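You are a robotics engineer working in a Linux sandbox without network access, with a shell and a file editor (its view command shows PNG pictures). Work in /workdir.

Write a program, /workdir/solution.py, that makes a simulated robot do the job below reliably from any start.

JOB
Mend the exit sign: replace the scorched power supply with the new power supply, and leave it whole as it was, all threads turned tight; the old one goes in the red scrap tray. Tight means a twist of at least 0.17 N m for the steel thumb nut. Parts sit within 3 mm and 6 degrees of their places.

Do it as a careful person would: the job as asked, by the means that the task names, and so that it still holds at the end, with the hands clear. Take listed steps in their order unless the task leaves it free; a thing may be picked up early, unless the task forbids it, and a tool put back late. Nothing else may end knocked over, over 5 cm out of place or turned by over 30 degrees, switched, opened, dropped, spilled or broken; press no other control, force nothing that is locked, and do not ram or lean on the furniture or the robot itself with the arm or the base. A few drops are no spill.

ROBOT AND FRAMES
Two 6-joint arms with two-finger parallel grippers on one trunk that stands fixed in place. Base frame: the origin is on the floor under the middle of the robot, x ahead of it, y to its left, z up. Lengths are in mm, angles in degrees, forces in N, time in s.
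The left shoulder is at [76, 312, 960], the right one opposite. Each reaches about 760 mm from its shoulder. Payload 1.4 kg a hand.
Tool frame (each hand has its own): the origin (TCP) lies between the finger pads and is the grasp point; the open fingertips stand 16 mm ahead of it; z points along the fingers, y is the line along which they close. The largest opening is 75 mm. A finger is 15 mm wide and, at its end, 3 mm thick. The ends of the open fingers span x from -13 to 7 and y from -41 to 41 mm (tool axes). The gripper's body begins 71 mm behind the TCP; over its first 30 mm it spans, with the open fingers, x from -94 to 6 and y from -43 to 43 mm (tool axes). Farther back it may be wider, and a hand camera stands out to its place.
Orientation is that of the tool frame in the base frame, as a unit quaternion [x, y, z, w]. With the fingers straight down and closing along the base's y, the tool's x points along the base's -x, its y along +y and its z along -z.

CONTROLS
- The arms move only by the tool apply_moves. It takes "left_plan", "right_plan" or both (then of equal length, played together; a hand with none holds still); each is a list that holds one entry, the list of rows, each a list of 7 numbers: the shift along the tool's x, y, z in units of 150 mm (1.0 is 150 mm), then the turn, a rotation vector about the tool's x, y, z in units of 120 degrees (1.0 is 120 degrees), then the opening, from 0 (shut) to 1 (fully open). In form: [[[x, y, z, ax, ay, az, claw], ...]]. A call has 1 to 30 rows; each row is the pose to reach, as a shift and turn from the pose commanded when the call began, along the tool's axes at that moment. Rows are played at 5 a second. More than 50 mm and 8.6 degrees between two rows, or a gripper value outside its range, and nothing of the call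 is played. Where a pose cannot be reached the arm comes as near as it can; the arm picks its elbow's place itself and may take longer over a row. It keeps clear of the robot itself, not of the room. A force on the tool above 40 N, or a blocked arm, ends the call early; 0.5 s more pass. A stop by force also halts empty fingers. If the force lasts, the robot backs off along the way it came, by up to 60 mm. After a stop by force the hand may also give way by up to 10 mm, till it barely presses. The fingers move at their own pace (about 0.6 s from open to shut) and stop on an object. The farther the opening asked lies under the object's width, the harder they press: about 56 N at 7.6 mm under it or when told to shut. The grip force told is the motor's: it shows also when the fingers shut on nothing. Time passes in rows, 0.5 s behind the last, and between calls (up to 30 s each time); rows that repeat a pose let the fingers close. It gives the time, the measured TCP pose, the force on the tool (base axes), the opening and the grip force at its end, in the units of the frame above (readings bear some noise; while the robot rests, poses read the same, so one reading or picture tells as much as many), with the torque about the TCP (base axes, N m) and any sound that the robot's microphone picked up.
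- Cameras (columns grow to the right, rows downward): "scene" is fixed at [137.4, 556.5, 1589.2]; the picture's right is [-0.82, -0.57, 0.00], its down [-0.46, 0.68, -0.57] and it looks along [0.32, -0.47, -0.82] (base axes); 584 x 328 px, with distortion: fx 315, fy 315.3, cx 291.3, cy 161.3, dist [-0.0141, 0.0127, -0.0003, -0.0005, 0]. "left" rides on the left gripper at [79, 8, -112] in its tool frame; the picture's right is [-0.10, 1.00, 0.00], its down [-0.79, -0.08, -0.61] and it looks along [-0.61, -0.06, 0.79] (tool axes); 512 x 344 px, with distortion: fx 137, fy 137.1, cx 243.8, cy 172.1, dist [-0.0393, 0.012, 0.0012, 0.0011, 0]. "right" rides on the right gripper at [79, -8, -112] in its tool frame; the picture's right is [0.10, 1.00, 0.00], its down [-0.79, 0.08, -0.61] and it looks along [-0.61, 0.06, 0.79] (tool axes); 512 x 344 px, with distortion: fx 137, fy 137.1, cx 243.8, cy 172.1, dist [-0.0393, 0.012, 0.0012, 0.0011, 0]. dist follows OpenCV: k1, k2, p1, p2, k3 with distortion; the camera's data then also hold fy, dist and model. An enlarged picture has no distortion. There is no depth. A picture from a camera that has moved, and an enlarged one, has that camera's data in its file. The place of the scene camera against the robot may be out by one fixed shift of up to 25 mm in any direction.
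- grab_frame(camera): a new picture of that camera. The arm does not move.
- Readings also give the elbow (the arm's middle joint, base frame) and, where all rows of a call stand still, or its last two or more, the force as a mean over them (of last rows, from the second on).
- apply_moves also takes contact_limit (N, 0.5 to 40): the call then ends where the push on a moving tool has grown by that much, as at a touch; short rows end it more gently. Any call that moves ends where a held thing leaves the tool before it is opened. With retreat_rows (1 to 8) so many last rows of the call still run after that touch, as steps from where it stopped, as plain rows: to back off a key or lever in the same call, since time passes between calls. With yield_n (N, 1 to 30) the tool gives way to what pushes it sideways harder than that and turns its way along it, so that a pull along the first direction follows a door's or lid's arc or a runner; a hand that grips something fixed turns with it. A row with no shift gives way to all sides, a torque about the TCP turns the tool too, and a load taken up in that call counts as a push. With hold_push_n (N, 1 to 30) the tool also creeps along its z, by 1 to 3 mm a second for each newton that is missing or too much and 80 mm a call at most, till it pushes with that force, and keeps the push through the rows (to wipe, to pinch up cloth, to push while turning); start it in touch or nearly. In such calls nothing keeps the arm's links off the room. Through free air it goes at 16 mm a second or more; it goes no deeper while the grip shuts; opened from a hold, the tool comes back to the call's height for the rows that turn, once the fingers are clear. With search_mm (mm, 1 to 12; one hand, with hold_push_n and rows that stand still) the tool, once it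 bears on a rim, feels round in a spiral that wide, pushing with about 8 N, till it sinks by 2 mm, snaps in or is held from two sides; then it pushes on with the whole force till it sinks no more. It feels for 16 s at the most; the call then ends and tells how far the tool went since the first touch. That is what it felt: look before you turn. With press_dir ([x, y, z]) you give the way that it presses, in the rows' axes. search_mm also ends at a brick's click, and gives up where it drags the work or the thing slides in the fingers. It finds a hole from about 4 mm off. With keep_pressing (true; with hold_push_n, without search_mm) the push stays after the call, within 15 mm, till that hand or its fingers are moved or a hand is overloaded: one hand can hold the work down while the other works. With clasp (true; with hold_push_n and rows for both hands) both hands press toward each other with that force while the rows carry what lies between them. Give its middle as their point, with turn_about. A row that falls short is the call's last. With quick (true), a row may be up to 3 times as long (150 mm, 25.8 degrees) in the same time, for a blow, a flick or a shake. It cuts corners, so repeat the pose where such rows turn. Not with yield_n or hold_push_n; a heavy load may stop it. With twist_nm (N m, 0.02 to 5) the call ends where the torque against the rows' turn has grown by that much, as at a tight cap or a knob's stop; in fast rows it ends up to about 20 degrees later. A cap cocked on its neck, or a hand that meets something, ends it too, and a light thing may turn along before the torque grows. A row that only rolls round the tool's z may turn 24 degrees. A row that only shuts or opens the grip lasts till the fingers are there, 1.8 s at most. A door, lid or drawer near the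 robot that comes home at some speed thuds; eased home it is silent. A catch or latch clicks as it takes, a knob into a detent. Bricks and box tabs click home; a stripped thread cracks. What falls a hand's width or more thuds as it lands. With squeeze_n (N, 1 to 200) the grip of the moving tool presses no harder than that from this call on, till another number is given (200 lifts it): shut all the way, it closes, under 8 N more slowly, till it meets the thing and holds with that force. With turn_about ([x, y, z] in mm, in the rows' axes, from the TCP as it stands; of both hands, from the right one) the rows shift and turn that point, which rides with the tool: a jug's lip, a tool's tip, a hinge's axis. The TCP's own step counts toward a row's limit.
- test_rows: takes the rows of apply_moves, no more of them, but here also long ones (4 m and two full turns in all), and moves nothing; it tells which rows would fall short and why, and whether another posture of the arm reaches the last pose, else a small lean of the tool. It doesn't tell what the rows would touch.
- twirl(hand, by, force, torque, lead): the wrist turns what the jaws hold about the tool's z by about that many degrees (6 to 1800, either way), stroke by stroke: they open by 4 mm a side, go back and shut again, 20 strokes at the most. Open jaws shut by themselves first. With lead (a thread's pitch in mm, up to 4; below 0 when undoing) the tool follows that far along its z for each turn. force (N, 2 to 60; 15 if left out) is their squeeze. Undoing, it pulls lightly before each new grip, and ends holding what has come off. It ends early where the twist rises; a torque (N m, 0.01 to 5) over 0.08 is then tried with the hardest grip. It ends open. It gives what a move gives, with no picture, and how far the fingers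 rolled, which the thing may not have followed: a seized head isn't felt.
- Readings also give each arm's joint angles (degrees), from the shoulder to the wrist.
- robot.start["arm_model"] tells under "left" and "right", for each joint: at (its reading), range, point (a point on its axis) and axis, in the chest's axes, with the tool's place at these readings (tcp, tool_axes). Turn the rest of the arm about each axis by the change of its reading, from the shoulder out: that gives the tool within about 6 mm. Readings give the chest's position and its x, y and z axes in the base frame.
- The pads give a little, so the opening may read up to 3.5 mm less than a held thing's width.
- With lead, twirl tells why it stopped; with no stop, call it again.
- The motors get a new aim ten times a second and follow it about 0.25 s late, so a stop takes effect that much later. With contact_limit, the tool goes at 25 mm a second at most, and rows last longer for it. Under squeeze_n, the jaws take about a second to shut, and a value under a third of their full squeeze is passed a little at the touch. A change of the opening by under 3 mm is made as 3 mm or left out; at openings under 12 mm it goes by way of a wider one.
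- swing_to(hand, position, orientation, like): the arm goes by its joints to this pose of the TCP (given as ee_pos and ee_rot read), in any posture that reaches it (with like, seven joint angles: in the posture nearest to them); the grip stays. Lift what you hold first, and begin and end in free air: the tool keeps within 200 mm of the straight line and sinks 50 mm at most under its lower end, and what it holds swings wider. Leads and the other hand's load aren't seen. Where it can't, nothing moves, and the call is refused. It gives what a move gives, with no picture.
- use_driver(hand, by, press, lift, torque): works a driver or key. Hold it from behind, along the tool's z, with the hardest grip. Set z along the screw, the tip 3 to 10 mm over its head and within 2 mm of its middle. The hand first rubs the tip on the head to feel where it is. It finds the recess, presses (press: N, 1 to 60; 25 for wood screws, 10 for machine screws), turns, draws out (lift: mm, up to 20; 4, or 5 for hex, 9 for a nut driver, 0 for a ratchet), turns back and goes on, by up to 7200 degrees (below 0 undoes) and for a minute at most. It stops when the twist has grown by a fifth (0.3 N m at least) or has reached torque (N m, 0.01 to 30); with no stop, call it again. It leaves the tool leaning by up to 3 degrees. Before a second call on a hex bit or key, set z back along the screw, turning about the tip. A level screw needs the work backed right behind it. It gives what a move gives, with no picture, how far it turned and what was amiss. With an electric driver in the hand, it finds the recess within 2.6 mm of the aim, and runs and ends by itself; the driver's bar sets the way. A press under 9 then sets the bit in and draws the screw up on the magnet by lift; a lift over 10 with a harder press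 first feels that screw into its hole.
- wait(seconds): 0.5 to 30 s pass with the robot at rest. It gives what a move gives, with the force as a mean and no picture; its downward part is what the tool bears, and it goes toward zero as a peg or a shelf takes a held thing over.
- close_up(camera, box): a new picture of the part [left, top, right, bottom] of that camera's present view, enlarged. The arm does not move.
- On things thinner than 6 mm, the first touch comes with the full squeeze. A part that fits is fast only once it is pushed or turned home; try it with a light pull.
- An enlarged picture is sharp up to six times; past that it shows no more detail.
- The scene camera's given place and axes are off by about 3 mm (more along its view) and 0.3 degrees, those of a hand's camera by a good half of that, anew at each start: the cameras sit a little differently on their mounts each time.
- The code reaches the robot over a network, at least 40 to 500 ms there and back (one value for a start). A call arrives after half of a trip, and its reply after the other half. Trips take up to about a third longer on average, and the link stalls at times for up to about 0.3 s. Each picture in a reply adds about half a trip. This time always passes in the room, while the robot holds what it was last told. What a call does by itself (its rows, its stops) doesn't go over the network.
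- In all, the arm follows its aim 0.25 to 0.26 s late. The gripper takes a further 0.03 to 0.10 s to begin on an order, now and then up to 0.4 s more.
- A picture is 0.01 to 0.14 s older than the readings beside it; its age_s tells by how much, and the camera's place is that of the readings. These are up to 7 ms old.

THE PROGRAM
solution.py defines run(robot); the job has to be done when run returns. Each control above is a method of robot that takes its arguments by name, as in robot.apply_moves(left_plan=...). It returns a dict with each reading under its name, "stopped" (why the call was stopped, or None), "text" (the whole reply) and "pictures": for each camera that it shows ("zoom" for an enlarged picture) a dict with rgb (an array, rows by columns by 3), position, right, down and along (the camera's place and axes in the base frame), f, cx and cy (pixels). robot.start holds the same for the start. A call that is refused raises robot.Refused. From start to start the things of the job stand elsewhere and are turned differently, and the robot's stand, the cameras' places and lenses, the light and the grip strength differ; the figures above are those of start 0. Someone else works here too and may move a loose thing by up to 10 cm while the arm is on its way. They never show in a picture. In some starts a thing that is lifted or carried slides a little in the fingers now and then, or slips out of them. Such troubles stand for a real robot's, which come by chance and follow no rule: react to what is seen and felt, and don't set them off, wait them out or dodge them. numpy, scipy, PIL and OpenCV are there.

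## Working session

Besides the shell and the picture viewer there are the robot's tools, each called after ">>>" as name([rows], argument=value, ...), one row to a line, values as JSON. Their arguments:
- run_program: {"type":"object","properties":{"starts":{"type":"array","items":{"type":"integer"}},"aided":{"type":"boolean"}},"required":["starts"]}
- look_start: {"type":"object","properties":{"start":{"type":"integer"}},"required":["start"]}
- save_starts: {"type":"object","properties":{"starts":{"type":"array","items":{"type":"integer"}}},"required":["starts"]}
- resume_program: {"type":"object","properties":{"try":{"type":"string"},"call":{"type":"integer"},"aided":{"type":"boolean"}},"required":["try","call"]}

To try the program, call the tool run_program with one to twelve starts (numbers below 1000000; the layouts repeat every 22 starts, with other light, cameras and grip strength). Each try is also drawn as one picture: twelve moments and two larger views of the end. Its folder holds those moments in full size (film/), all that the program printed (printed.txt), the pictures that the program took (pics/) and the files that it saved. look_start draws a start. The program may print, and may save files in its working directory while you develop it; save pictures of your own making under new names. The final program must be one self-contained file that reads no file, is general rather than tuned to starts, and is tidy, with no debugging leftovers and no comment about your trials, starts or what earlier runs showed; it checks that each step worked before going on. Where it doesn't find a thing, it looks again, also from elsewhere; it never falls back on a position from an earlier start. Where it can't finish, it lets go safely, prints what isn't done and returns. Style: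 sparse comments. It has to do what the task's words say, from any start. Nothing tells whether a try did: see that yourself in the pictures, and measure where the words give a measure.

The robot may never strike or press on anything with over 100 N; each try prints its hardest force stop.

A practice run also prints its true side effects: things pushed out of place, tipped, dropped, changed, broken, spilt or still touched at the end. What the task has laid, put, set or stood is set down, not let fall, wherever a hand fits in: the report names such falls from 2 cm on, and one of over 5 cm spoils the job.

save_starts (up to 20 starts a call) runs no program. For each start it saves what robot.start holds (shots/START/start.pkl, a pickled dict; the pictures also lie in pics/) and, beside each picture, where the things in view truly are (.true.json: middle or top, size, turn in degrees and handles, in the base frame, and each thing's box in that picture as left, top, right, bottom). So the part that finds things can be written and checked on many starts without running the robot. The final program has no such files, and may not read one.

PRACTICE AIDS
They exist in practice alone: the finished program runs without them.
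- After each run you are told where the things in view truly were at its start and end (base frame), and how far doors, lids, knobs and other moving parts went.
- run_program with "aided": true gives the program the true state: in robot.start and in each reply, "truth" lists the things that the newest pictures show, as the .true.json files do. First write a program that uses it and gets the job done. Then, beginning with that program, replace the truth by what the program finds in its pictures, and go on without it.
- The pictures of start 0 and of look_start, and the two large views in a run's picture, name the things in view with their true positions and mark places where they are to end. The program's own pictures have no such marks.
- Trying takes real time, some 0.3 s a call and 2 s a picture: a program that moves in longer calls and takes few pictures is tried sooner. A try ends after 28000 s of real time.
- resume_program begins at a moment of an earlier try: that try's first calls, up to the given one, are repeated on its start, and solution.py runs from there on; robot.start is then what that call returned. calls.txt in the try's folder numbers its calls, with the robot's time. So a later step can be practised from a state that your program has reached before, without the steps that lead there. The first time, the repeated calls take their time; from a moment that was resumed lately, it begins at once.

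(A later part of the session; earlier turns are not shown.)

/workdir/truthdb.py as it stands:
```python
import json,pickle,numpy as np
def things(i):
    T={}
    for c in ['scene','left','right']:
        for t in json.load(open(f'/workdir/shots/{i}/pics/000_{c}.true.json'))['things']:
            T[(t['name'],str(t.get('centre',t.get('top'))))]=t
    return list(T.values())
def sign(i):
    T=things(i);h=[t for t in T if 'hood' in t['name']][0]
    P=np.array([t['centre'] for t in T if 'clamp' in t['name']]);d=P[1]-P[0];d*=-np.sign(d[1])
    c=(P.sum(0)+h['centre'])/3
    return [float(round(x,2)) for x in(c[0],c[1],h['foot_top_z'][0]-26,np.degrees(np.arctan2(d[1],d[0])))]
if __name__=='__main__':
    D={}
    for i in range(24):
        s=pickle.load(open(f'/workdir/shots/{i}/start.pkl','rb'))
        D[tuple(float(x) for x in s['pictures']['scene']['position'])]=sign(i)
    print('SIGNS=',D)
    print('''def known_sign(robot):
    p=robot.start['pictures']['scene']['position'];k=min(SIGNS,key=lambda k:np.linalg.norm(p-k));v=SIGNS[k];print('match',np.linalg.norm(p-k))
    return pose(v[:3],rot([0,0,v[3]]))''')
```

```bash
cd /workdir && cat src/e_bench* src/f_plan*
```

```text
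# ---------------------------------------------------------------- the bench and what lies on it

CELL = 3.0
FLOOR = np.stack(np.meshgrid(np.arange(-540, 541, CELL), np.arange(-330, 241, CELL), 0.0, indexing="ij"), -1)[:, :, 0]
BOARD_POINTS = Body(BOARD[:1]).cloud(20)
WALL = [box(-5000, 5000, -5000, 5000, 900, 910, WHITE, traced=False)]


def cells(points):
    index = np.round((points[..., :2] - FLOOR[0, 0, :2]) / CELL).astype(int)
    return tuple(np.clip(index[..., k], 0, FLOOR.shape[k] - 1) for k in (0, 1))


def relief(bodies, below=np.inf):
    """A height map of the bodies, or of their solids that reach below a height."""
    heights = np.zeros(FLOOR.shape[:2], np.float32)
    solids = [apply(body.T, solid.corners) for body in bodies for solid in body.solids]
    for corners in sorted(solids, key=lambda corners: corners[:, 2].max()):
        if corners[:, 2].min() < below:
            outline = cv2.convexHull(np.column_stack(cells(corners)[::-1]).astype(np.int32))
            cv2.fillConvexPoly(heights, outline, float(corners[:, 2].max()))
    return heights


def widen(heights, by):
    size = 2 * int(round(by / CELL)) + 1
    return cv2.dilate(heights, cv2.getStructuringElement(cv2.MORPH_ELLIPSE, (size, size)))


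def depth_into(mask):
    return CELL * cv2.distanceTransform(mask.astype(np.uint8), cv2.DIST_L2, 5)


def blobs(mask, least=6):
    """The pixels of each connected patch, the largest first."""
    _, labels, stats, _ = cv2.connectedComponentsWithStats(mask.astype(np.uint8))
    return [np.argwhere(labels == k)[:, ::-1] for k in 1 + np.argsort(-stats[1:, 4])[:30] if stats[k, 4] >= least]


def rectangle(points):
    """Middle, sides (the longer first) and yaw of the smallest level rectangle round the points."""
    middle, sides, yaw = cv2.minAreaRect(points[:, :2].astype(np.float32))
    return np.r_[middle, points[0, 2]], np.sort(sides)[::-1], yaw + 90 * (sides[0] < sides[1])


class Bench:
    """Keeps track of the sign, the loose parts and the free room, by the hands' cameras."""

    def __init__(self, robot):
        self.arms = [Arm(robot, "left"), Arm(robot, "right")]
        ends = {"left": shift(-STUD_X, 0, DECK), "right": shift(STUD_X, 0, DECK) @ turn(z=180)}
        self.nuts = [Part(f"{side} thumb nut", NUT, end @ shift(z=CLAMP_HEIGHT), STEEL, 11.0, 24.0, (0,), STUD_TOP)
                     for side, end in ends.items()]
        self.clamps = [Part(f"{side} end clamp", CLAMP, end, BLACK, 30.0, 42.0, (0, 6), STUD_TOP) for side, end in ends.items()]
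        self.hood = Part("hood", HOOD, shift(z=DECK), GREEN, 24.0, 56.0, (10, 30, 50), RIB_TOP)
        self.old = Part("scorched supply", SCORCHED, shift(z=POCKET), BROWN, 16.5, 24.0, (0, 10, 20), DECK)
        self.new = Part("new supply", SUPPLY, shift(z=POCKET), BLUE, 16.5, 24.0, (0, 10, 20), DECK)
        self.tray = Part("scrap tray", TRAY, np.eye(4), RED)
        self.parts = [self.hood, *self.clamps, *self.nuts, self.old, self.tray, self.new]
        self.tray.found = self.new.found = False
        self.bare, self.taken = np.zeros((2,) + FLOOR.shape[:2], bool)
        self.clutter = np.zeros(FLOOR.shape[:2], np.float32)

    def resting(self, but=()):
        return [part for part in self.parts if part.found and not part.arm and part not in but]

    def held(self, arm):
        return [part for part in self.parts if part.arm is arm]

    def hands(self):
        return [body for arm in self.arms for body in (arm.gripper(), *self.held(arm))]

    def around(self, part):
        return [Body(BENCH), Body(BOARD)] + [body for body in self.resting() + self.hands() if body is not part]

    def heights(self, but=()):
        return np.maximum(relief([Body(BOARD)] + self.resting(but)), self.clutter)

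    def other(self, arm):
        return self.arms[arm is self.arms[0]]

    def calibrate(self, arm):
        """Finds how the camera sits on the hand from the outline of the open fingers."""
        picture = arm.picture(apply(arm.tool, [(0, 0, -5)]), zoom=3)
        fit = Fit([picture], [arm.gripper()], arm.tool, (2, 2, 2, 0.15, 0.15, 0.15), 5, [Body(WALL, picture.T)])
        if fit.share > 0.5:
            arm.mount = inv(fit.D @ arm.tool) @ picture.T
        snap(fit, "fingers")  #DEV

    def find_sign(self, arm):
        """Looks for the green hood, and from the sign's edges finds where the arm stands."""
        arm.set_base(np.eye(4))
        wide = arm.picture()
        eye = wide.T[:3, 3]
        tint = wide.features - np.median(wide.features, (0, 1))
        green = cv2.morphologyEx(np.uint8((tint[..., 1] < -0.4) & (tint[..., 2] < 0.25)), cv2.MORPH_CLOSE, np.ones((3, 3)))
        sign = [Body(BOARD), self.hood, *self.clamps, *self.nuts]
        for pixels in blobs(green, 25)[:4]:
            middle, sides, yaw = rectangle(wide.on_level(pixels, eye[2] - 250))
            way = (middle - eye) * 235 / sides[0]
            yaw = -90 + wrap(yaw + 90, 180)
            guesses = [pose(eye + scale * way) @ turn(z=yaw) @ shift(z=-50) for scale in (1, 0.94, 1.06, 0.88, 1.12, 1.2)]
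            if not 120 < -way[2] < 600:
                continue
            picture = arm.picture(apply(guesses[0], BOARD_POINTS * 1.15 + (0, 0, 40)))
            for guess in guesses:
                fit = Fit([picture], [body.moved(guess) for body in sign], guess, (30, 30, 30, 3, 3, 10), 30,
                          [arm.gripper()], [Body(BENCH, guess)])
                snap(fit, "find")  #DEV
                if fit.share > 0.7 and fit.count > 80:
                    seen = inv(fit.D @ guess) @ arm.tool
                    arm.set_base(level(pose(seen[:3, 3], seen[:3, :3] @ arm.tool[:3, :3].T)) @ pose(-arm.tool[:3, 3]))
                    arm.learn(seen, np.diag([4, 4, 4, 0.1, 0.1, 0.1]))
                    return self.look(arm) is not None
        return False

    def look(self, arm, *points):
        """A picture of the sign and the points. It is sure if the sign in it has told where the hand truly is."""
        arm.correction = np.eye(4)
        picture = arm.picture(np.vstack([BOARD_POINTS, *points]))
        own = [arm.gripper(), *self.held(arm)]
        marks = [Body(BOARD)] + [part for part in (self.hood, self.old) if part.is_home()]
        rest = [Body(BENCH)] + self.resting(marks) + [self.other(arm).gripper(), *self.held(self.other(arm))]
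        spread = arm.spread()
        within = 2 * norm(spread[:3]) + norm(spread[3:]) * norm(arm.tool[:3, 3]) / 40
        for wider in (1, 3):
            fit = Fit([picture], marks, pose(arm.tool[:3, 3]), spread * wider, within * wider, own, rest)
            picture.sure = fit.share > 0.62 and fit.count > 25
            snap(fit, "look", arm.name, spread, gap(arm.tool, inv(fit.D) @ arm.tool))  #DEV
            if picture.sure:
                seen = inv(fit.D) @ arm.tool
                arm.learn(seen, fit.covariance)
                arm.correction = inv(arm.tool) @ seen
                picture.T = seen @ arm.mount
                break
        return picture

    def measure(self, part, pictures, spread, within, pivot=None):
        """Corrects a part's pose by its edges; False where the pictures don't show it there."""
        fit = Fit(pictures, [part], part.T if pivot is None else pivot, spread, within, self.around(part))
        snap(fit, part.name, gap(part.T, fit.D @ part.T))  #DEV
        if fit.share < 0.52 or fit.count < 10:
            return False
        part.T = fit.D @ part.T
        return True

    def tint(self, picture):
        """The picture's colours, with its brightness and colour cast taken out."""
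        eye, spots = picture.T[:3, 3], FLOOR[30:-30:3, 52:-66:3].reshape(-1, 3)
        spots = spots[picture.shows(spots) & np.isinf(cast(self.around(None)[1:], eye, unit(spots - eye))[0])]
        if not len(spots):
            raise Trouble("the bench is not in view")
        return picture.features + LOOK[TABLE] - np.median(sample(picture.features, picture.project(spots)), 0)

    def find(self, part, views):
        """Looks for a part among the unexplained patches of its colour, trying each from close up."""
        size = np.sort(np.ptp(part.points[:, :2], axis=0))[::-1]
        centred = shift(-(part.points[:, 0].min() + part.points[:, 0].max()) / 2)
        patches = []
        for arm, wide in views:
            match = norm((self.tint(wide) - LOOK[part.material]) / SPREAD[part.material]) < 2.8
            match[match] = np.isinf(cast(self.around(part)[1:], wide.T[:3, 3], wide.rays(np.argwhere(match)[:, ::-1]))[0])
            match = cv2.morphologyEx(np.uint8(match), cv2.MORPH_CLOSE, np.ones((3, 3)))
            for pixels in blobs(cv2.morphologyEx(match, cv2.MORPH_OPEN, np.ones((2, 2)))):
                middle, sides, yaw = rectangle(wide.on_level(pixels, part.height * 0.6))
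                odd = norm(np.log(sides / (size + part.height / 2))) + norm(middle - part.T[:3, 3]) / 600
                if abs(middle[0]) < 560 and -230 < middle[1] < 150:
                    patches.append((odd, arm, shift(*middle[:2]) @ turn(z=yaw)))
        for _, arm, place in sorted(patches, key=lambda patch: patch[0])[:6]:
            picture = arm.picture(apply(place, part.points * 1.3))
            guesses = [place @ turn(z=yaw) @ centred for yaw in range(0, 30 if part.solids is NUT else 360, 30)]
            fits = [Fit([picture], [Body(part.solids, T)], T, (15, 15, 1, 0.3, 0.3, 20), 18, self.around(part)) for T in guesses]
            fit, T = max(zip(fits, guesses), key=lambda pair: pair[0].share * (pair[0].count > 12))
            snap(fit, "find " + part.name, as_vector(fit.D @ T), [round(float(f.share), 2) for f in fits])  #DEV
            if fit.share > 0.66 and fit.count > 12:
                part.T, part.found = fit.D @ T, True
                if part is self.new:
                    self.read_label(picture)
                return
        raise Trouble(f"the {part.name} is not to be seen")

    def read_label(self, picture):
        """Turns the supply's frame so that its label reads along x: the upper line is the longer one."""
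        x, y = np.meshgrid(np.arange(-26, 26, 0.5), np.arange(0.5, 7, 0.5))
        line = np.stack([x, y, np.full_like(x, SUPPLY_HEIGHT)], -1)
        upper, lower = (sample(picture.features, picture.project(apply(self.new.T @ turn(z=a), line)))[..., 0].mean() for a in (0, 180))
        dbg("label", upper, lower)  #DEV
        if upper > lower:
            self.new.T = self.new.T @ turn(z=180)

    def chart(self, pictures):
        """Updates the map of the bench. Unknown things count as the taller the wider they are."""
        bare, taken = np.zeros((2,) + FLOOR.shape[:2], bool)
        for picture in pictures:
            eye = picture.T[:3, 3]
            depth = cast(self.around(None)[1:], eye, unit(FLOOR - eye).reshape(-1, 3))[0]
            in_view = picture.shows(FLOOR) & np.isinf(depth).reshape(FLOOR.shape[:2])
            plain = norm((sample(self.tint(picture), picture.project(FLOOR)) - LOOK[TABLE]) / SPREAD[TABLE]) < 2.6
            bare |= in_view & plain
            taken |= (depth_into(in_view) > 10) & ~plain
        self.taken = (self.taken | taken) & ~bare
        self.bare = cv2.medianBlur(np.uint8((self.bare | bare) & ~self.taken), 3) > 0
        behind_front = np.cumsum(depth_into(self.bare) > 15, axis=1) > 0
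        known = widen(relief(self.resting()), 6) > 0
        self.clutter = np.clip(5 * (depth_into(self.taken & ~self.bare & ~known & behind_front) - CELL), 0, 300)


# ---------------------------------------------------------------- planning

PITCHES = (5, 12, 20, 25, 30, 35, 40)
REGRASP_COST = 8.0
STROKE_STEP = 7


def headroom(points, heights):
    return (points[..., 2] - heights[cells(points)]).min(-1)


class Planner(Bench):
    """Chooses hands, grips, places on the bench and ways between them."""

    def __init__(self, robot):
        super().__init__(robot)
        self.reserved = []

    def spots(self, part):
        """Free places on the bench for a part, and what speaks against each."""
        kept = [body for owner, body in self.reserved if owner is not part]
        free = (self.bare | (widen(relief([part], below=5), 9) > 0)) & (np.maximum(self.heights([part]), relief(kept, below=55)) == 0)
        room = depth_into(free)
        middles = FLOOR[::4, ::4][room[::4, ::4] > part.width / 2 + 6]
        places, costs = [], []
        for yaw in range(0, 360, 30 if part.solids is NUT else 15):
            clear = room[cells(middles[:, None] + apply(turn(z=yaw), part.points[part.points[:, 2] > part.height - 2]))].min(1)
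            places += [pose(middle) @ turn(z=yaw) for middle in middles[clear > 7]]
            costs += list((np.maximum(26 - clear, 0) ** 2 / 60 + norm(middles - part.home[:3, 3]) / 60)[clear > 7])
        return np.reshape(places, (-1, 4, 4)), np.array(costs)

    def spots_in_tray(self, part):
        walls = widen(relief([self.tray]), 9)
        places = [level(self.tray.T) @ shift(x, y, TRAY_FLOOR) @ turn(z=yaw)
                  for x in (-24, -12, 0, 12, 24) for y in (-40, -20, 0, 20, 40) for yaw in range(0, 360, 15)]
        places = np.array([T for T in places if headroom(apply(T, part.points), walls) > -3])
        return places, norm(places[:, :2, 3] - self.tray.T[:2, 3]) / 15

    def crowding(self, part, but=()):
        """A function that tells how near a hand at a pose, open for the part, comes to other things."""
        heights = self.heights([part, *but])
        near, far = widen(heights, 3), widen(heights, 9)
        points = gripper_points(part.opening)
        margin = np.clip(-points[:, 2:] / 5, 0, 10) * (0, 0, 1)

        def cost(tool):
            at = apply(tool, points)
            return np.inf if headroom(at - margin / 3, near) < 0 else 3.0 * (headroom(at - margin, far) < 0)
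        return cost

    def plan(self, part, goals, but=()):
        """The cheapest way to one of the goals, as legs (arm, grasp, place), with a rest on the bench if need be."""
        goals, goal_costs = goals
        spots, spot_costs = self.spots(part)
        places = np.concatenate([[part.T], goals, spots])
        raised = shift(z=max(part.rim - part.home[2, 3], 30) + 12) @ places
        to_sign = -places[:, :2, 3] / np.maximum(norm(places[:, :2, 3]), 100)[:, None]
        holds = [(arm, turn(z=yaw) @ hand((0, -along, part.grip_height), 0, pitch), (pitch - 20) ** 2 / 150 + 0.5 * k)
                 for arm in self.arms for yaw in (range(0, 360, 30) if part.solids is NUT else (-90, 90))
                 for pitch in PITCHES for k, along in enumerate(part.grip_places)]
        if part.arm:
            holds.append((part.arm, inv(part.place), 0.0))
        table = np.array([cost + arm.strain(places @ grasp) / 2 + arm.strain(raised @ grasp) / 2
                          + 2 * (norm(to_sign) + (to_sign * unit((places @ grasp)[:, :2, 0])).sum(1)) for arm, grasp, cost in holds])
        checked, crowding = set(), self.crowding(part, but)
        if part.arm:
            table[:-1, 0], table[-1, 0] = np.inf, 0
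            checked.add((len(holds) - 1, 0))
        while True:
            leave, arrive = table[:, 0], table[:, 1:1 + len(goals)] + goal_costs
            first, second = (table[:, 1 + len(goals):] + end[:, None] for end in (leave, arrive.min(1)))
            direct, relay = leave + arrive.min(1), first.min(0) + second.min(0) + spot_costs + REGRASP_COST
            if np.isinf(min(direct.min(), relay.min())):
                raise Trouble(f"there is no way to move the {part.name}")
            last, legs = direct.argmin(), []
            if relay.min() < direct.min():
                spot = relay.argmin()
                last, legs = second[:, spot].argmin(), [(first[:, spot].argmin(), 1 + len(goals) + spot)]
            legs.append((last, 1 + arrive[last].argmin()))
            unchecked = {(legs[0][0], 0), (last, legs[0][1]), *legs} - checked
            if not unchecked:
                dbg("plan", part.name, min(direct.min(), relay.min()), len(checked), [(holds[h][0].name, holds[h][1][:3, 3].round(), round(180 - tilt_of(holds[h][1])), places[p][:2, 3].round(), round(yaw_of(places[p])), round(bearing(-(places[p] @ holds[h][1])[:, 1]))) for h, p in legs])  #DEV
                return [(*holds[hold][:2], places[place]) for hold, place in legs]
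            for hold, place in unchecked:
                table[hold, place] += crowding(places[place] @ holds[hold][1])
            checked |= unchecked

    def reserve(self, part, legs):
        """Keeps the room free that these legs will need."""
        start = part.T
        for _, grasp, place in legs:
            bodies = [Body(part.solids, place)] + [Body(gripper_solids(part.opening), T @ grasp) for T in (start, place)]
            self.reserved += [(part, body) for body in bodies]
            start = place

    def stroke(self, nut):
        """The arm, the pitch and the yaws of the hand that give the longest easy stroke on a nut."""
        crowding, yaws = self.crowding(nut), np.arange(-140, 141, STROKE_STEP)
        point, best = apply(nut.home, (0, 0, nut.grip_height)), (np.inf,)
        for arm, pitch in itertools.product(self.arms, PITCHES):
            tools = np.array([hand(point, yaw, pitch) for yaw in yaws])
            costs = np.maximum(arm.strain(tools), arm.strain(shift(z=20) @ tools)) + [crowding(tool) for tool in tools]
            costs += (pitch - 20) ** 2 / 300 + np.abs(yaws - 45 * np.sign(point[0])) / 100 - 8
            for a, b in itertools.combinations(range(len(yaws) + 1), 2):
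                if 5 < b - a <= 22 and costs[a:b].sum() < best[0]:
                    best = costs[a:b].sum(), arm, pitch, yaws[a:b]
        if np.isinf(best[0]):
            raise Trouble("no hand can turn the thumb nut")
        dbg("stroke", best[0], best[1].name, best[2], best[3][[0, -1]])  #DEV
        return best[1:]

    def route(self, arm, goal):
        """Joint angles up, across and down to a pose, no higher than it takes to clear everything."""
        start, heights = arm.forward(arm.q)[0], widen(self.heights(), 12)
        points = np.vstack([gripper_points(round(max(arm.width, arm.opening)))] + [apply(part.place, part.points) for part in self.held(arm)])
        for z in min(start[2, 3], goal[2, 3]) + np.arange(0, 300, 8):
            over = [shift(z=max(z - T[2, 3], 0)) @ T for T in (start, goal)]
            a, b = arm.q if z <= start[2, 3] else arm.solve(over[0]), arm.solve(over[1])
            count = int(norm(gap(*over) * (1, 1, 1, 3, 3, 3)) / 22) + 1
            across = np.linspace(a, b, 2 * count + 1)
            if all(headroom(apply(arm.forward(q)[0], points), heights) > 9 for q in across):
                return arm.trace(arm.q, over[:1], 12) + list(across[::2]) + arm.trace(b, [goal], 12)
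        raise Trouble(f"the {self.name} hand's way is blocked")
```

```bash
cd /workdir && cat src/g_job*; cat dev.py devlog.py ex6.py d.sh ck.py; wc known.py
```

```text
# ---------------------------------------------------------------- the job

SQUEEZE, NUT_SQUEEZE = 30, 40
# The twist reading (N m) that leaves a nut well over 0.17 N m, the wrist's friction allowed for.
TIGHT = 0.34


class Job(Planner):
    def lookout(self, arm, target, place=(320, 290, 1020)):
        """Joint angles from which a hand, out of the other's way, looks at a point."""
        place = np.array(place) * (1, -arm.side, 1)
        way = apply(inv(arm.stand), target) - place
        nearer = max(norm(way[:2]) - 450, 0)
        pitch = np.clip(bearing((80 - way[2], 110 + norm(way[:2]) - nearer)) - 18, 15, 38)
        return arm.solve(arm.stand @ hand(place + nearer * unit(way * (1, 1, 0)), np.clip(bearing(way), -60, 60) - 90, pitch))

    def withdraw(self, arm):
        q = self.lookout(arm, (170 * arm.side, -20, 0))
        if np.abs(q - arm.q).max() > 4:
            self.travel(arm, arm.forward(q)[0])

    def travel(self, arm, goal):
        if not arm.in_step:
            arm.swing(arm.q)
        arm.correction = np.eye(4)
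        arm.follow(self.route(arm, goal))
        if np.abs(arm.q_command - arm.q).max() > 3.5:
            arm.in_step = False
            raise Trouble(f"the {arm.name} hand has not got to its place")

    def get_bearings(self):
        for arm in self.arms:
            arm.set_base(np.eye(4))
            arm.swing(self.lookout(arm, (550, 0, 750)))
        for arm in self.arms:
            self.calibrate(arm)
            for y in (-300, 300, 0, None):
                if self.find_sign(arm):
                    break
                if y is None:
                    raise Trouble(f"the {arm.name} hand's camera does not show the sign")
                arm.swing(self.lookout(arm, (600, y, 750), (350, 220, 1000)))
        self.survey()
        self.make_room()

    def survey(self):
        """Looks over the whole bench from both sides, and for whatever is missing."""
        free = [arm for arm in self.arms if not self.held(arm)]
        for arm in free:
            self.withdraw(arm)
        for arm in free:
            self.look(arm)
        views = [(arm, arm.picture(FLOOR[20:-20:20, 20::20].reshape(-1, 3))) for arm in free]
        for part in self.parts:
            if not part.found:
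                self.find(part, views)
        self.chart([picture for _, picture in views])
        dump_chart(self, "survey")  #DEV

    def recover(self):
        """Takes stock after a step has failed: frees the hands that carry nothing and looks round."""
        for arm in self.arms:
            arm.take(arm.robot.wait(seconds=0.5))
            for part in self.held(arm):
                if not part.fits(arm.width):
                    part.give_to(None)
                    part.found = False
            if not self.held(arm) and arm.opening == 0:
                arm.grip(min(arm.width + 12, 75))
        self.survey()

    def attempt(self, step, *arguments):
        for tries_left in range(5, -1, -1):
            try:
                if tries_left < 5 and self.bare.any():
                    self.recover()
                return step(*arguments)
            except Trouble as trouble:
                dbg("TROUBLE", trouble)  #DEV
                if not tries_left:
                    raise

    def make_room(self):
        self.reserved = []
        for part, goals in ((self.new, self.home_of), (self.hood, self.spots), (self.old, self.spots_in_tray)):
            self.reserve(part, self.plan(part, goals(part), but=[*self.nuts, *self.clamps, self.hood, self.old]))

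    def home_of(self, part):
        yaws = range(0, 360, 15) if part.solids is NUT else [0]
        return np.array([part.home @ turn(z=yaw) for yaw in yaws]), np.zeros(len(yaws))

    def spot(self, arm, part, within):
        """Looks at a part at rest from a hand that is near it."""
        picture = self.look(arm, apply(part.T, part.points * 1.2))
        spread = (within, within, 0.5 if picture.sure else 2, 0.3, 0.3, 0.1 if part.solids is NUT else 5)
        if part.over_home(part.T) and picture.sure:
            spread = (1, 1, 3, 1, 1, 3)
            if part.solids is NUT:
                part.T, spread = shift(z=part.lift) @ part.home, (0.25, 0.5, 5, 0.3, 0.3, 0.1)
        if not self.measure(part, [picture], spread, within):
            part.found = False
            raise Trouble(f"the {part.name} is not where it was")

    def reach(self, arm, part, grasp):
        """Brings the open fingers round a part."""
        self.withdraw(self.other(arm))
        arm.opening = part.opening
        top = max(part.rim - part.T[2, 3], 0) if part.over_home(part.T) else 0
        hover = shift(z=max(top, part.height) - part.grip_height + 26)
        self.travel(arm, hover @ part.T @ grasp)
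        self.spot(arm, part, 12)
        arm.move(hover @ part.T @ grasp, part.T @ grasp)
        for _ in range(6):
            self.spot(arm, part, 4)
            miss = gap(arm.tool, part.T @ grasp)
            dbg("reach", part.name, miss)  #DEV
            if norm(miss[:2]) < 3 and abs(miss[2]) < 2.5:
                return
            arm.move(part.T @ grasp)
        raise Trouble(f"the fingers do not get round the {part.name}")

    def check_hold(self, arm, part):
        if not part.fits(arm.width):
            raise Trouble(f"the {part.name} is not between the fingers")

    def take(self, arm, part, grasp):
        """Notes the part as held, squared up between the pads, and lifts it clear."""
        part.give_to(arm)
        part.place = as_pose(as_vector(part.place @ grasp) * (1, 0, 1, 0, 1, 0)) @ inv(grasp)
        arm.rise(max(part.rim - part.T[2, 3], 0) + 14 if part.over_home(part.T) else 14, pace=5)
        self.check_hold(arm, part)

    def inspect(self, part):
        """Finds where a held part sits between the fingers."""
        arm = part.arm
        self.check_hold(arm, part)
        picture = self.look(arm, apply(part.T, part.points * 1.2))
        spread = np.array([2, 0.5, 3, 0.7, 4, 0.7])
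        if not any(self.measure(part, [picture], k * spread, 5 * k, arm.tool @ shift(z=10)) for k in (1, 3)):
            raise Trouble(f"the {part.name} is not to be seen in the hand")

    def let_go(self, arm, part):
        part.give_to(None)
        top = max(part.T[2, 3] + part.height, part.rim * part.over_home(part.T))
        arm.move(shift(z=top + 32 - arm.tool[2, 3]) @ arm.tool, opening=part.opening)

    def set_down(self, part, place):
        arm = part.arm
        self.travel(arm, shift(z=38) @ place @ inv(part.place))
        self.inspect(part)
        if place[2, 3] > 1:
            before = self.tray.T
            self.spot(arm, self.tray, 12)
            place = level(self.tray.T) @ inv(level(before)) @ place
        arm.move(*[shift(z=z) @ place @ inv(part.place) for z in (30, 8, 4, 2, 0, -2, -4)])
        show(arm, f"down {gap(place, part.T)}")  #DEV
        self.check_hold(arm, part)
        if part.T[2, 3] > place[2, 3] + 6:
            self.reserved.append((None, Body(part.solids, place)))
            arm.rise(20)
            raise Trouble(f"the place for the {part.name} is not free")
        T = level(part.T)
        self.let_go(arm, part)
        part.T = shift(z=place[2, 3] - T[2, 3]) @ T
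        self.spot(arm, part, 6)

    def feel_in(self, part, place):
        """Taps a part on its seat till it sinks. Where it rests on the rim, that height tells just where it is."""
        arm = part.arm
        for _ in range(25):
            point, miss = part.T[:3, 3], gap(part.T, place)
            arc = arm.slopes(point)[:3, 1]
            miss[:2] += (point[2] - part.rim) * arc[:2] / arc[2]
            arm.tap(point, 0.7 * miss, part.rim + 3, part.rim - 10)
            self.check_hold(arm, part)
            picture = self.look(arm, apply(part.T, part.points * 1.2))
            sunk = part.rim - part.T[2, 3]
            if sunk > min(0.45 * (part.rim - place[2, 3]), 4.5):
                dbg("sunk", sunk, gap(part.T, place))  #DEV
                return
            if sunk > -4:
                ray = apply(part.T, (0, 0, part.height)) - picture.T[:3, 3]
                part.T = pose(ray * sunk / ray[2]) @ part.T
            self.measure(part, [picture], (2, 2, 0.1, 1.5, 1.5, 0.5), 4)
            dbg("tap", sunk, gap(part.T, place), tru(part))  #DEV
        raise Trouble(f"the {part.name} does not go into its seat")

    def seat(self, part, place):
        arm = part.arm
        self.withdraw(self.other(arm))
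        self.travel(arm, shift(z=part.rim + 12 - place[2, 3]) @ place @ inv(part.place))
        self.inspect(part)
        arm.move(shift(z=part.rim + 5 - place[2, 3]) @ place @ inv(part.place))
        self.feel_in(part, place)
        arm.move(shift(z=(THREAD if part.solids is NUT else 0) - 3) @ place @ inv(part.place), pace=4)
        show(arm, f"down {gap(place, part.T)}")  #DEV
        if part is self.new:
            for push in (10, 18, 26, 32):
                arm.press(part.T[:3, 3], push)
                show(arm, f"push {push} {gap(place, part.T)}")  #DEV
                if arm.reply.get("heard"):
                    break
            arm.press(part.T[:3, 3], 0)
        self.let_go(arm, part)
        self.spot(arm, part, 4)
        dbg("seated", gap(part.home, part.T), tru(part))  #DEV

    def carry(self, part, goals):
        for arm, grasp, place in self.plan(part, goals(part)):
            if not part.arm:
                self.reach(arm, part, grasp)
                arm.grip(0, squeeze_n=SQUEEZE)
                self.check_hold(arm, part)
                self.take(arm, part, grasp)
            if part.over_home(place):
                self.seat(part, place)
            else:
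                self.set_down(part, place)
        self.reserved = [entry for entry in self.reserved if entry[0] is not part]

    def strokes(self, nut, way):
        """Turns a nut up (way 1) or down (way -1), in short pieces where it may get tight. Gives the arm after each."""
        arm, pitch, yaws = self.stroke(nut)
        yaws = yaws[::way]

        def tools(yaws, press=0):
            return [hand(apply(nut.T, (0, 0, nut.grip_height - press)), yaw, pitch) for yaw in yaws]

        outer = np.abs(yaws - 90 * np.sign(nut.home[0, 3])).argmin()
        self.reach(arm, nut, inv(nut.T) @ tools(yaws)[outer])
        arm.move(*tools(yaws[outer::-1]))
        for _ in range(int(4000 / np.ptp(yaws))):
            rest = yaws[1:]
            while len(rest):
                count = len(rest) if way > 0 or nut.lift > 0.8 else 4 if arm.twist < 0.14 else 1
                piece, rest = rest[:count], rest[count:]
                arm.move(*tools(piece, 1.5 * (way < 0)), opening=0, squeeze_n=NUT_SQUEEZE)
                self.check_hold(arm, nut)
                nut.T = shift(z=np.clip(nut.lift + way * len(piece) * STROKE_STEP / 360, 0, THREAD)) @ nut.home
                dbg("stroke", arm.width, arm.twist, nut.lift, gap(tools(piece)[-1], arm.tool), tru(nut))  #DEV
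                yield arm
            arm.move(*tools(yaws[::-1]), opening=nut.width + 12)
        raise Trouble(f"the {nut.name} turns without end")

    def unscrew(self, nut):
        for arm in self.strokes(nut, 1):
            if nut.lift > THREAD - 0.5:
                before = arm.tool
                arm.rise(9)
                if arm.tool[2, 3] - before[2, 3] > 5.5:
                    grasp = inv(nut.T) @ before
                    nut.T = arm.tool @ inv(grasp)
                    return self.take(arm, nut, grasp)
                arm.move(before)

    def screw_down(self, nut):
        arm = next(arm for arm in self.strokes(nut, -1) if arm.twist >= TIGHT)
        dbg("tight", arm.twist, arm.q_command - arm.q)  #DEV
        arm.press(nut.T[:3, 3], 0)
        self.let_go(arm, nut)
        self.spot(arm, nut, 6)
        dbg("screwed", gap(nut.home, nut.T), tru(nut))  #DEV
        if nut.lift > 2:
            raise Trouble(f"the {nut.name} is stuck above its seat")

    def take_off(self, part):
        if part.solids is NUT and part.is_home():
            self.unscrew(part)
        if part.arm or Body(BOARD[:1]).distance(apply(part.T, part.points) * (1, 1, 0) + (0, 0, 5)).min() < 3:
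            self.carry(part, self.spots)

    def scrap(self, part):
        def in_tray():
            return not part.arm and (np.abs(apply(inv(self.tray.T) @ part.T, part.points)) < (75, 58, 32)).all()

        if not in_tray():
            self.carry(part, self.spots_in_tray)
        if not in_tray():
            raise Trouble(f"the {part.name} does not lie in the tray")

    def put_in(self, part):
        if not part.is_home():
            self.carry(part, self.home_of)
        if not part.is_home():
            raise Trouble(f"the {part.name} does not sit in its place")

    def finish(self):
        for arm in self.arms:
            self.withdraw(arm)
        pictures = [self.look(arm) for arm in self.arms]
        for part in (self.hood, *self.clamps):
            if not (self.measure(part, pictures, (1, 1, 1, 1, 1, 3), 4) and part.is_home()):
                raise Trouble(f"the {part.name} does not sit in its place")
            dbg("final", part.name, gap(part.home, part.T))  #DEV

    def steps(self):
        return [("find the sign, the new supply and the tray", self.get_bearings),
                *[(f"take off the {part.name}", self.take_off, part) for part in (*self.nuts, *self.clamps[::-1], self.hood)],
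                ("put the scorched supply in the tray", self.scrap, self.old),
                *[(f"put in the {part.name}", self.put_in, part) for part in (self.new, self.hood, *self.clamps)],
                *[(f"{verb} the {nut.name}", step, nut) for nut in self.nuts[::-1]
                  for verb, step in (("put on", self.put_in), ("tighten", self.screw_down))],
                ("clear the hands and check the sign", self.finish)]


np.set_printoptions(precision=2,suppress=True,linewidth=200)
_dbg=open('dbg.txt','w')
_R=[None]
def dbg(*a):
    print(f'[{_R[0]._n-1 if _R[0] else 0}]',*[round(float(x),2) if isinstance(x,(float,np.floating)) else x for x in a],file=_dbg,flush=True)
def show(A,tag=''):
    L=A.reply;n=A.name
    dbg(tag,'t',L['time'],'p',A.tool[:3,3],'q',A.q.round(1),'lag',A.q_command-A.q,'F',L[n+'_contact_force'],'T',L[n+'_wrist_torque'],'w',L[n+'_width'],L[n+'_grasp_force'],L['stopped'] or '',*[(k,v) for k,v in L.items() if 'sound' in k or 'hear' in k])
_fits=open('fits.pkl','wb');_nfit=[0]
def logfit(a):
    def body(b):
        for k in('HOOD','CLAMP','NUT','SUPPLY','SCORCHED','TRAY','BENCH','BOARD','WALL'):
            if b.solids is globals().get(k):return k,b.T
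        return float(2*abs(b.solids[-8].corners[0,1])),b.T
    d={k:v for k,v in a.items() if k!='self'}
    for k in('bodies','others','carried'):d[k]=[body(b) for b in d[k]]
    d['pictures']=[(p.id,p.T) for p in d['pictures']];d['call']=_R[0]._n-1
    _pk.dump(d,_fits);_fits.flush();_nfit[0]+=1
def snap(F,tag='',*a):
    dbg(f'  fit{_nfit[0]-1}',tag,float(F.share),F.count,*a)
def tru(key):
    S=known_sign(_R[0])
    if not isinstance(key,str):return sorted(tru(key.name.split()[-1]),key=lambda t:norm(t[0]-key.T[:3,3]))[:1]
    return [(apply(inv(S),t['centre']).round(1).tolist(),round(float(wrap(t['yaw']-yaw_of(S)))),t['tilt']) for t in getattr(_R[0],'__dict__').get('truth',[]) if key in t['name'] and 'tilt' in t]
def _plain(o,memo):
    if isinstance(o,Logged):return ('@robot',)
    if isinstance(o,list):
        for k in('HOOD','CLAMP','NUT','SUPPLY','SCORCHED','TRAY'):
            if o is globals().get(k):return ('@g',k)
        return [_plain(x,memo) for x in o]
    if isinstance(o,tuple):return ('@t',[_plain(x,memo) for x in o])
    if isinstance(o,dict):return {k:_plain(v,memo) for k,v in o.items() if k not in('pictures','truth')}
    if hasattr(o,'__dict__') and type(o).__name__ in globals():
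        if id(o) in memo:return ('@ref',id(o))
        memo[id(o)]=1
        return ('@o',type(o).__name__,id(o),{k:_plain(v,memo) for k,v in o.__dict__.items() if k not in('rgb','features','debug')})
    return o
def _unplain(o,robot,memo):
    if isinstance(o,list):return [_unplain(x,robot,memo) for x in o]
    if isinstance(o,dict):return {k:_unplain(v,robot,memo) for k,v in o.items()}
    if isinstance(o,tuple):
        if o[0]=='@robot':return robot
        if o[0]=='@g':return globals()[o[1]]
        if o[0]=='@t':return tuple(_unplain(x,robot,memo) for x in o[1])
        if o[0]=='@ref':return memo[o[1]]
        x=memo[o[2]]=object.__new__(globals()[o[1]]);x.__dict__.update({k:_unplain(v,robot,memo) for k,v in o[3].items()});return x
    return o
def ckpt(tag,state):
    _pk.dump((_R[0]._n,_R[0].key,_plain(state,{})),open(f'ck_{_R[0]._n-1}_{tag}.pkl','wb'));dbg('CKPT',tag)
def restore(robot):
    import base64,zlib
    n,robot.key,s=_pk.loads(zlib.decompress(base64.b64decode(CKPT)));robot._n=n;return _unplain(s,robot,{})
def dump_chart(B,tag):
    im=np.stack([np.clip(B.heights()*3,0,255),B.bare*160,np.clip(B.clutter*2,0,255)],-1).astype(np.uint8)
    cv2.imwrite(f'chart_{_R[0]._n-1}_{tag}.png',np.ascontiguousarray(im.transpose(1,0,2)[::-1]))
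import pickle as _pk, time as _tm
class Logged:
    def __init__(s,r):
        s._r=r; _R[0]=s; s.start=r.start; s.Refused=r.Refused; s._f=open('log.pkl','wb'); s._n=0; s._k=0; s._put('start',{},r.start)
        try:s.key=np.array(r.start['pictures']['scene']['position'])
        except Exception:s.key=None
    def _put(s,name,kw,rep):
        d={k:v for k,v in rep.items() if k!='pictures'}
        _pk.dump((s._n,name,kw,d),s._f); s._f.flush(); s._n+=1
        if 'truth' in rep: s.truth=rep['truth']
        if rep.get('heard') or rep.get('stopped') or rep.get('refused'):dbg('!!',name,rep.get('heard'),rep.get('stopped'),rep.get('refused'))
    def __getattr__(s,name):
        f=getattr(s._r,name)
        def call(**kw):
            try: rep=f(**kw)
            except s.Refused as e:
                s._put(name,kw,{'refused':str(e)}); raise
            s._put(name,kw,rep)
            if name=='close_up':
                rep={'pictures':{'zoom':dict(rep['pictures']['zoom'],id=s._k)}};s._k+=1
            return rep
        return call
def run(robot):
    robot=Logged(robot);t=_tm.process_time()
    if 'CKPT' in globals():J=restore(robot)
    else:J=Job(robot);J.step=0
    try:
        for name,*f in J.steps()[J.step:]:
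            J.attempt(*f);J.step+=1;ckpt(f's{J.step}_',J);dbg('DONE',name,'cpu',_tm.process_time()-t,'time',max(a.reply['time'] for a in J.arms))
        print('done')
    except Trouble as e:print(name,e);dbg('FAILED',name,e)
#!/bin/bash
for d in $(ls -d /workdir/runs/${1}*); do echo $d
grep -v "stroke 2[0-9]\.\| look 0.[789]\| look 1\|fit[0-9]* [a-z ]* \(0.[789]\|1.0\)\| reach \|CKPT\|spot taken 0\| down \[" $d/dbg.txt | sed 's/ t [0-9.]* p .* F / F /; s/  */ /g; s/array//g' | cut -c1-${2:-150}
done
import sys,glob,base64,zlib
from rl import rdir
f=glob.glob(rdir(sys.argv[1])+f'/ck_*{sys.argv[2]}*.pkl')[0]
open('/workdir/solution.py','a').write('\nCKPT=%r\n'%base64.b64encode(zlib.compress(open(f,'rb').read())).decode());print(f)
   5  180 1567 known.py
```

```bash
cd /workdir && cat fv.py tmp/off.py tmp/ed.py known.py | head -120; python3 fv.py r28_8 150; ./d.sh 028_start8 | tail -30
```

```text
exec(open('/workdir/tmp/off.py').read())
def fits(r):
    f=open(rdir(r)+'/fits.pkl','rb');L=[]
    while True:
        try:L.append(pickle.load(f))
        except EOFError:return L
def zooms(r):
    Z=sorted(glob.glob(rdir(r)+'/pics/*zoom.png'),key=lambda f:int(f.split('/')[-1].split('_')[0]))
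    n=sum(l[1]=='close_up' for l in load(r));return Z[len(Z)-n:]
def args(d,Z):
    d=dict(d);d.pop('call');P=[]
    for i,T in d['pictures']:
        p=Picture(pic(Z[i]));p.T=T;P.append(p)
    d['pictures']=P
    for k in('bodies','others','carried'):d[k]=[Body(globals()[b] if isinstance(b,str) else gripper_solids(b),T) for b,T in d[k]]
    return d
if __name__=='__main__':
    ims=[]
    for a in sys.argv[1:]:
        if a[0]=='r':L=fits(a[1:]);Z=zooms(a[1:]);r=a;continue
        d=args(L[int(a)],Z);F=Fit(**d)
        for p in d['pictures']:ims.append(draw(p,[F],1.5 if len(sys.argv)<7 else 1,f'{r} {a} {F.share:.2f} {F.count}'))
    save(ims,2 if len(sys.argv)<7 else 3)
import sys,time;sys.path.insert(0,'/workdir')
from truthdb import *;from dv import *
def dbg(*a):print(*a)
def snap(*a,**k):pass
for f in sorted(glob.glob('/workdir/src/*.py')):exec(open(f).read())
class FakeRobot:
    Refused=KeyError
    def __init__(s,i):s.start=pickle.load(open(f'/workdir/shots/{i}/start.pkl','rb'))
def signT(i):
    s=sign(i);return pose(s[:3],rot([0,0,s[3]]))
def sub(f,a,b):
    f=f if '/' in f or f.endswith('.py') else [x for x in __import__('glob').glob('/workdir/src/*.py') if x.split('/')[-1][0]==f][0]
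    s=open(f).read();assert s.count(a)==1,(f,a,s.count(a));open(f,'w').write(s.replace(a,b))
def between(f,a,b,new):
    f=[x for x in __import__('glob').glob('/workdir/src/*.py') if x.split('/')[-1][0]==f][0]
    s=open(f).read();assert s.count(a)==1,(f,a,s.count(a));i=s.index(a);j=s.index(b,i+1) if b else len(s);open(f,'w').write(s[:i]+new+s[j:])
SIGNS= {(137.4, 556.5, 1589.2): [507.67, 101.0, 740.0, -87.54], (-22.5, 476.8, 1620.6): [512.0, 46.0, 747.0, -83.26], (180.6, 207.8, 1723.6): [515.0, 88.0, 731.0, -91.34], (169.2, 134.4, 1758.8): [484.33, 106.0, 746.0, -83.49], (-101.8, 580.0, 1908.2): [509.0, -24.0, 738.0, -92.68], (-54.6, 379.3, 1610.5): [508.0, -51.0, 741.0, -91.79], (126.5, 561.6, 1573.3): [527.67, 32.67, 739.0, -95.15], (94.6, 505.2, 1600.5): [506.0, 103.33, 737.0, -84.62], (114.8, 540.9, 1599.5): [490.33, 24.67, 739.0, -87.98], (140.4, -195.4, 1801.9): [479.0, -38.0, 738.0, -90.45], (110.1, 317.0, 1732.8): [483.0, 133.0, 746.0, -83.26], (35.9, 179.7, 1744.6): [479.67, 7.33, 733.0, -85.29], (73.4, 235.1, 1729.4): [468.67, 79.67, 733.0, -85.74], (443.9, 497.5, 1526.0): [490.33, -260.0, 747.0, -130.72], (58.1, 566.0, 1567.1): [513.33, 90.33, 744.0, -86.19], (184.2, 524.9, 1525.6): [513.33, 83.33, 737.0, -85.29], (-67.8, 690.1, 1356.2): [499.33, 67.67, 737.0, -83.96], (675.0, 492.0, 1407.7): [474.0, -270.0, 743.0, -133.42], (158.9, 575.2, 1576.4): [527.0, 92.67, 730.0, -87.75], (141.4, -45.7, 1767.7): [525.0, 88.0, 746.0, -83.71], (242.3, 596.4, 1586.0): [531.0, 41.0, 747.0, -96.74], (134.4, 121.6, 1761.2): [501.67, 23.0, 740.0, -96.07], (159.0, 258.8, 1727.7): [507.67, 100.67, 746.0, -87.53], (128.3, 36.9, 1781.6): [512.0, 46.0, 731.0, -83.26]}
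def known_sign(robot):
    p=robot.key;k=min(SIGNS,key=lambda k:np.linalg.norm(p-k));v=SIGNS[k]
    return pose(v[:3],rot([0,0,v[3]]))
known_sign3=pose(SIGNS[(169.2, 134.4, 1758.8)][:3],rot([0,0,SIGNS[(169.2, 134.4, 1758.8)][3]]))
[309] TROUBLE the right thumb nut is not to be seen
[316] fit161 find right thumb nut 0.0 0 [ 493.83 -221.38 0. 0. 0. 6.37] [0.0]
[317] fit162 find right thumb nut 0.3 13 [-539.03 -154.94 -0.07 -0. -0.01 3.76] [0.3]
[318] fit163 find right thumb nut 0.06 6 [-526.27 -68.8 0.05 -0. -0. 161.73] [0.06]
[319] fit164 find right thumb nut 0.0 0 [255.62 18.42 0. 0. 0. 26.87] [0.0]
[320] fit165 find right thumb nut 0.0 0 [-455.12 116.83 0. 0. 0. 169.71] [0.0]
[321] fit166 find right thumb nut 0.43 13 [-554.63 -41.57 0.17 0. 0.01 161.37] [0.43]
[321] TROUBLE the right thumb nut is not to be seen
[328] fit169 find right thumb nut 0.0 0 [245.58 17.5 -0.02 -0. 0. 14.51] [0.0]
[329] fit170 find right thumb nut 0.0 0 [ 479.99 -222.44 0. 0. 0. 1.74] [0.0]
[330] fit171 find right thumb nut 0.3 13 [-539.04 -154.99 -0.07 -0. -0.01 3.76] [0.3]
[331] fit172 find right thumb nut 0.05 5 [-526.24 -68.67 0.05 -0. -0. 161.73] [0.05]
[332] fit173 find right thumb nut 0.14 5 [ 280.86 -108.59 0. 0. -0. 159.97] [0.14]
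[333] fit174 find right thumb nut 0.06 6 [ 541.24 -175.16 0.03 0. 0. 10.74] [0.06]
[333] TROUBLE the right thumb nut is not to be seen
[340] fit177 find right thumb nut 0.0 0 [256.51 18.04 0. 0. 0. 26.92] [0.0]
[341] fit178 find right thumb nut 0.0 0 [ 480.76 -222.59 0. 0. 0. 2.6 ] [0.0]
[342] fit179 find right thumb nut 0.3 13 [-539.39 -154.94 -0.07 -0. -0.01 3.75] [0.3]
[343] fit180 find right thumb nut 0.05 5 [-526.4 -68.61 0.05 -0. -0. 161.78] [0.05]
[344] fit181 find right thumb nut 0.0 0 [-461.43 118.01 0. 0. 0. 169.71] [0.0]
[345] fit182 find right thumb nut 0.43 13 [-554.54 -41.68 0.17 0.01 0.01 161.38] [0.43]
[345] TROUBLE the right thumb nut is not to be seen
[352] fit185 find right thumb nut 0.0 0 [256.48 18.02 0. 0. 0. 26.92] [0.0]
[353] fit186 find right thumb nut 0.0 0 [ 480.35 -223.95 0. 0. 0. 0.52] [0.0]
[354] fit187 find right thumb nut 0.3 13 [-539.24 -154.91 -0.07 -0. -0.01 3.75] [0.3]
[355] fit188 find right thumb nut 0.43 13 [-554.78 -41.36 0.17 0. 0. 161.38] [0.43]
[356] fit189 find right thumb nut 0.09 5 [ 282.78 -106.82 0.01 0. 0. 159.98] [0.09]
[357] fit190 find right thumb nut 0.1 3 [ 261.66 -101.06 0. -0. 0. 159.89] [0.1]
[357] TROUBLE the right thumb nut is not to be seen
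[357] FAILED tighten the right thumb nut the right thumb nut is not to be seen
```

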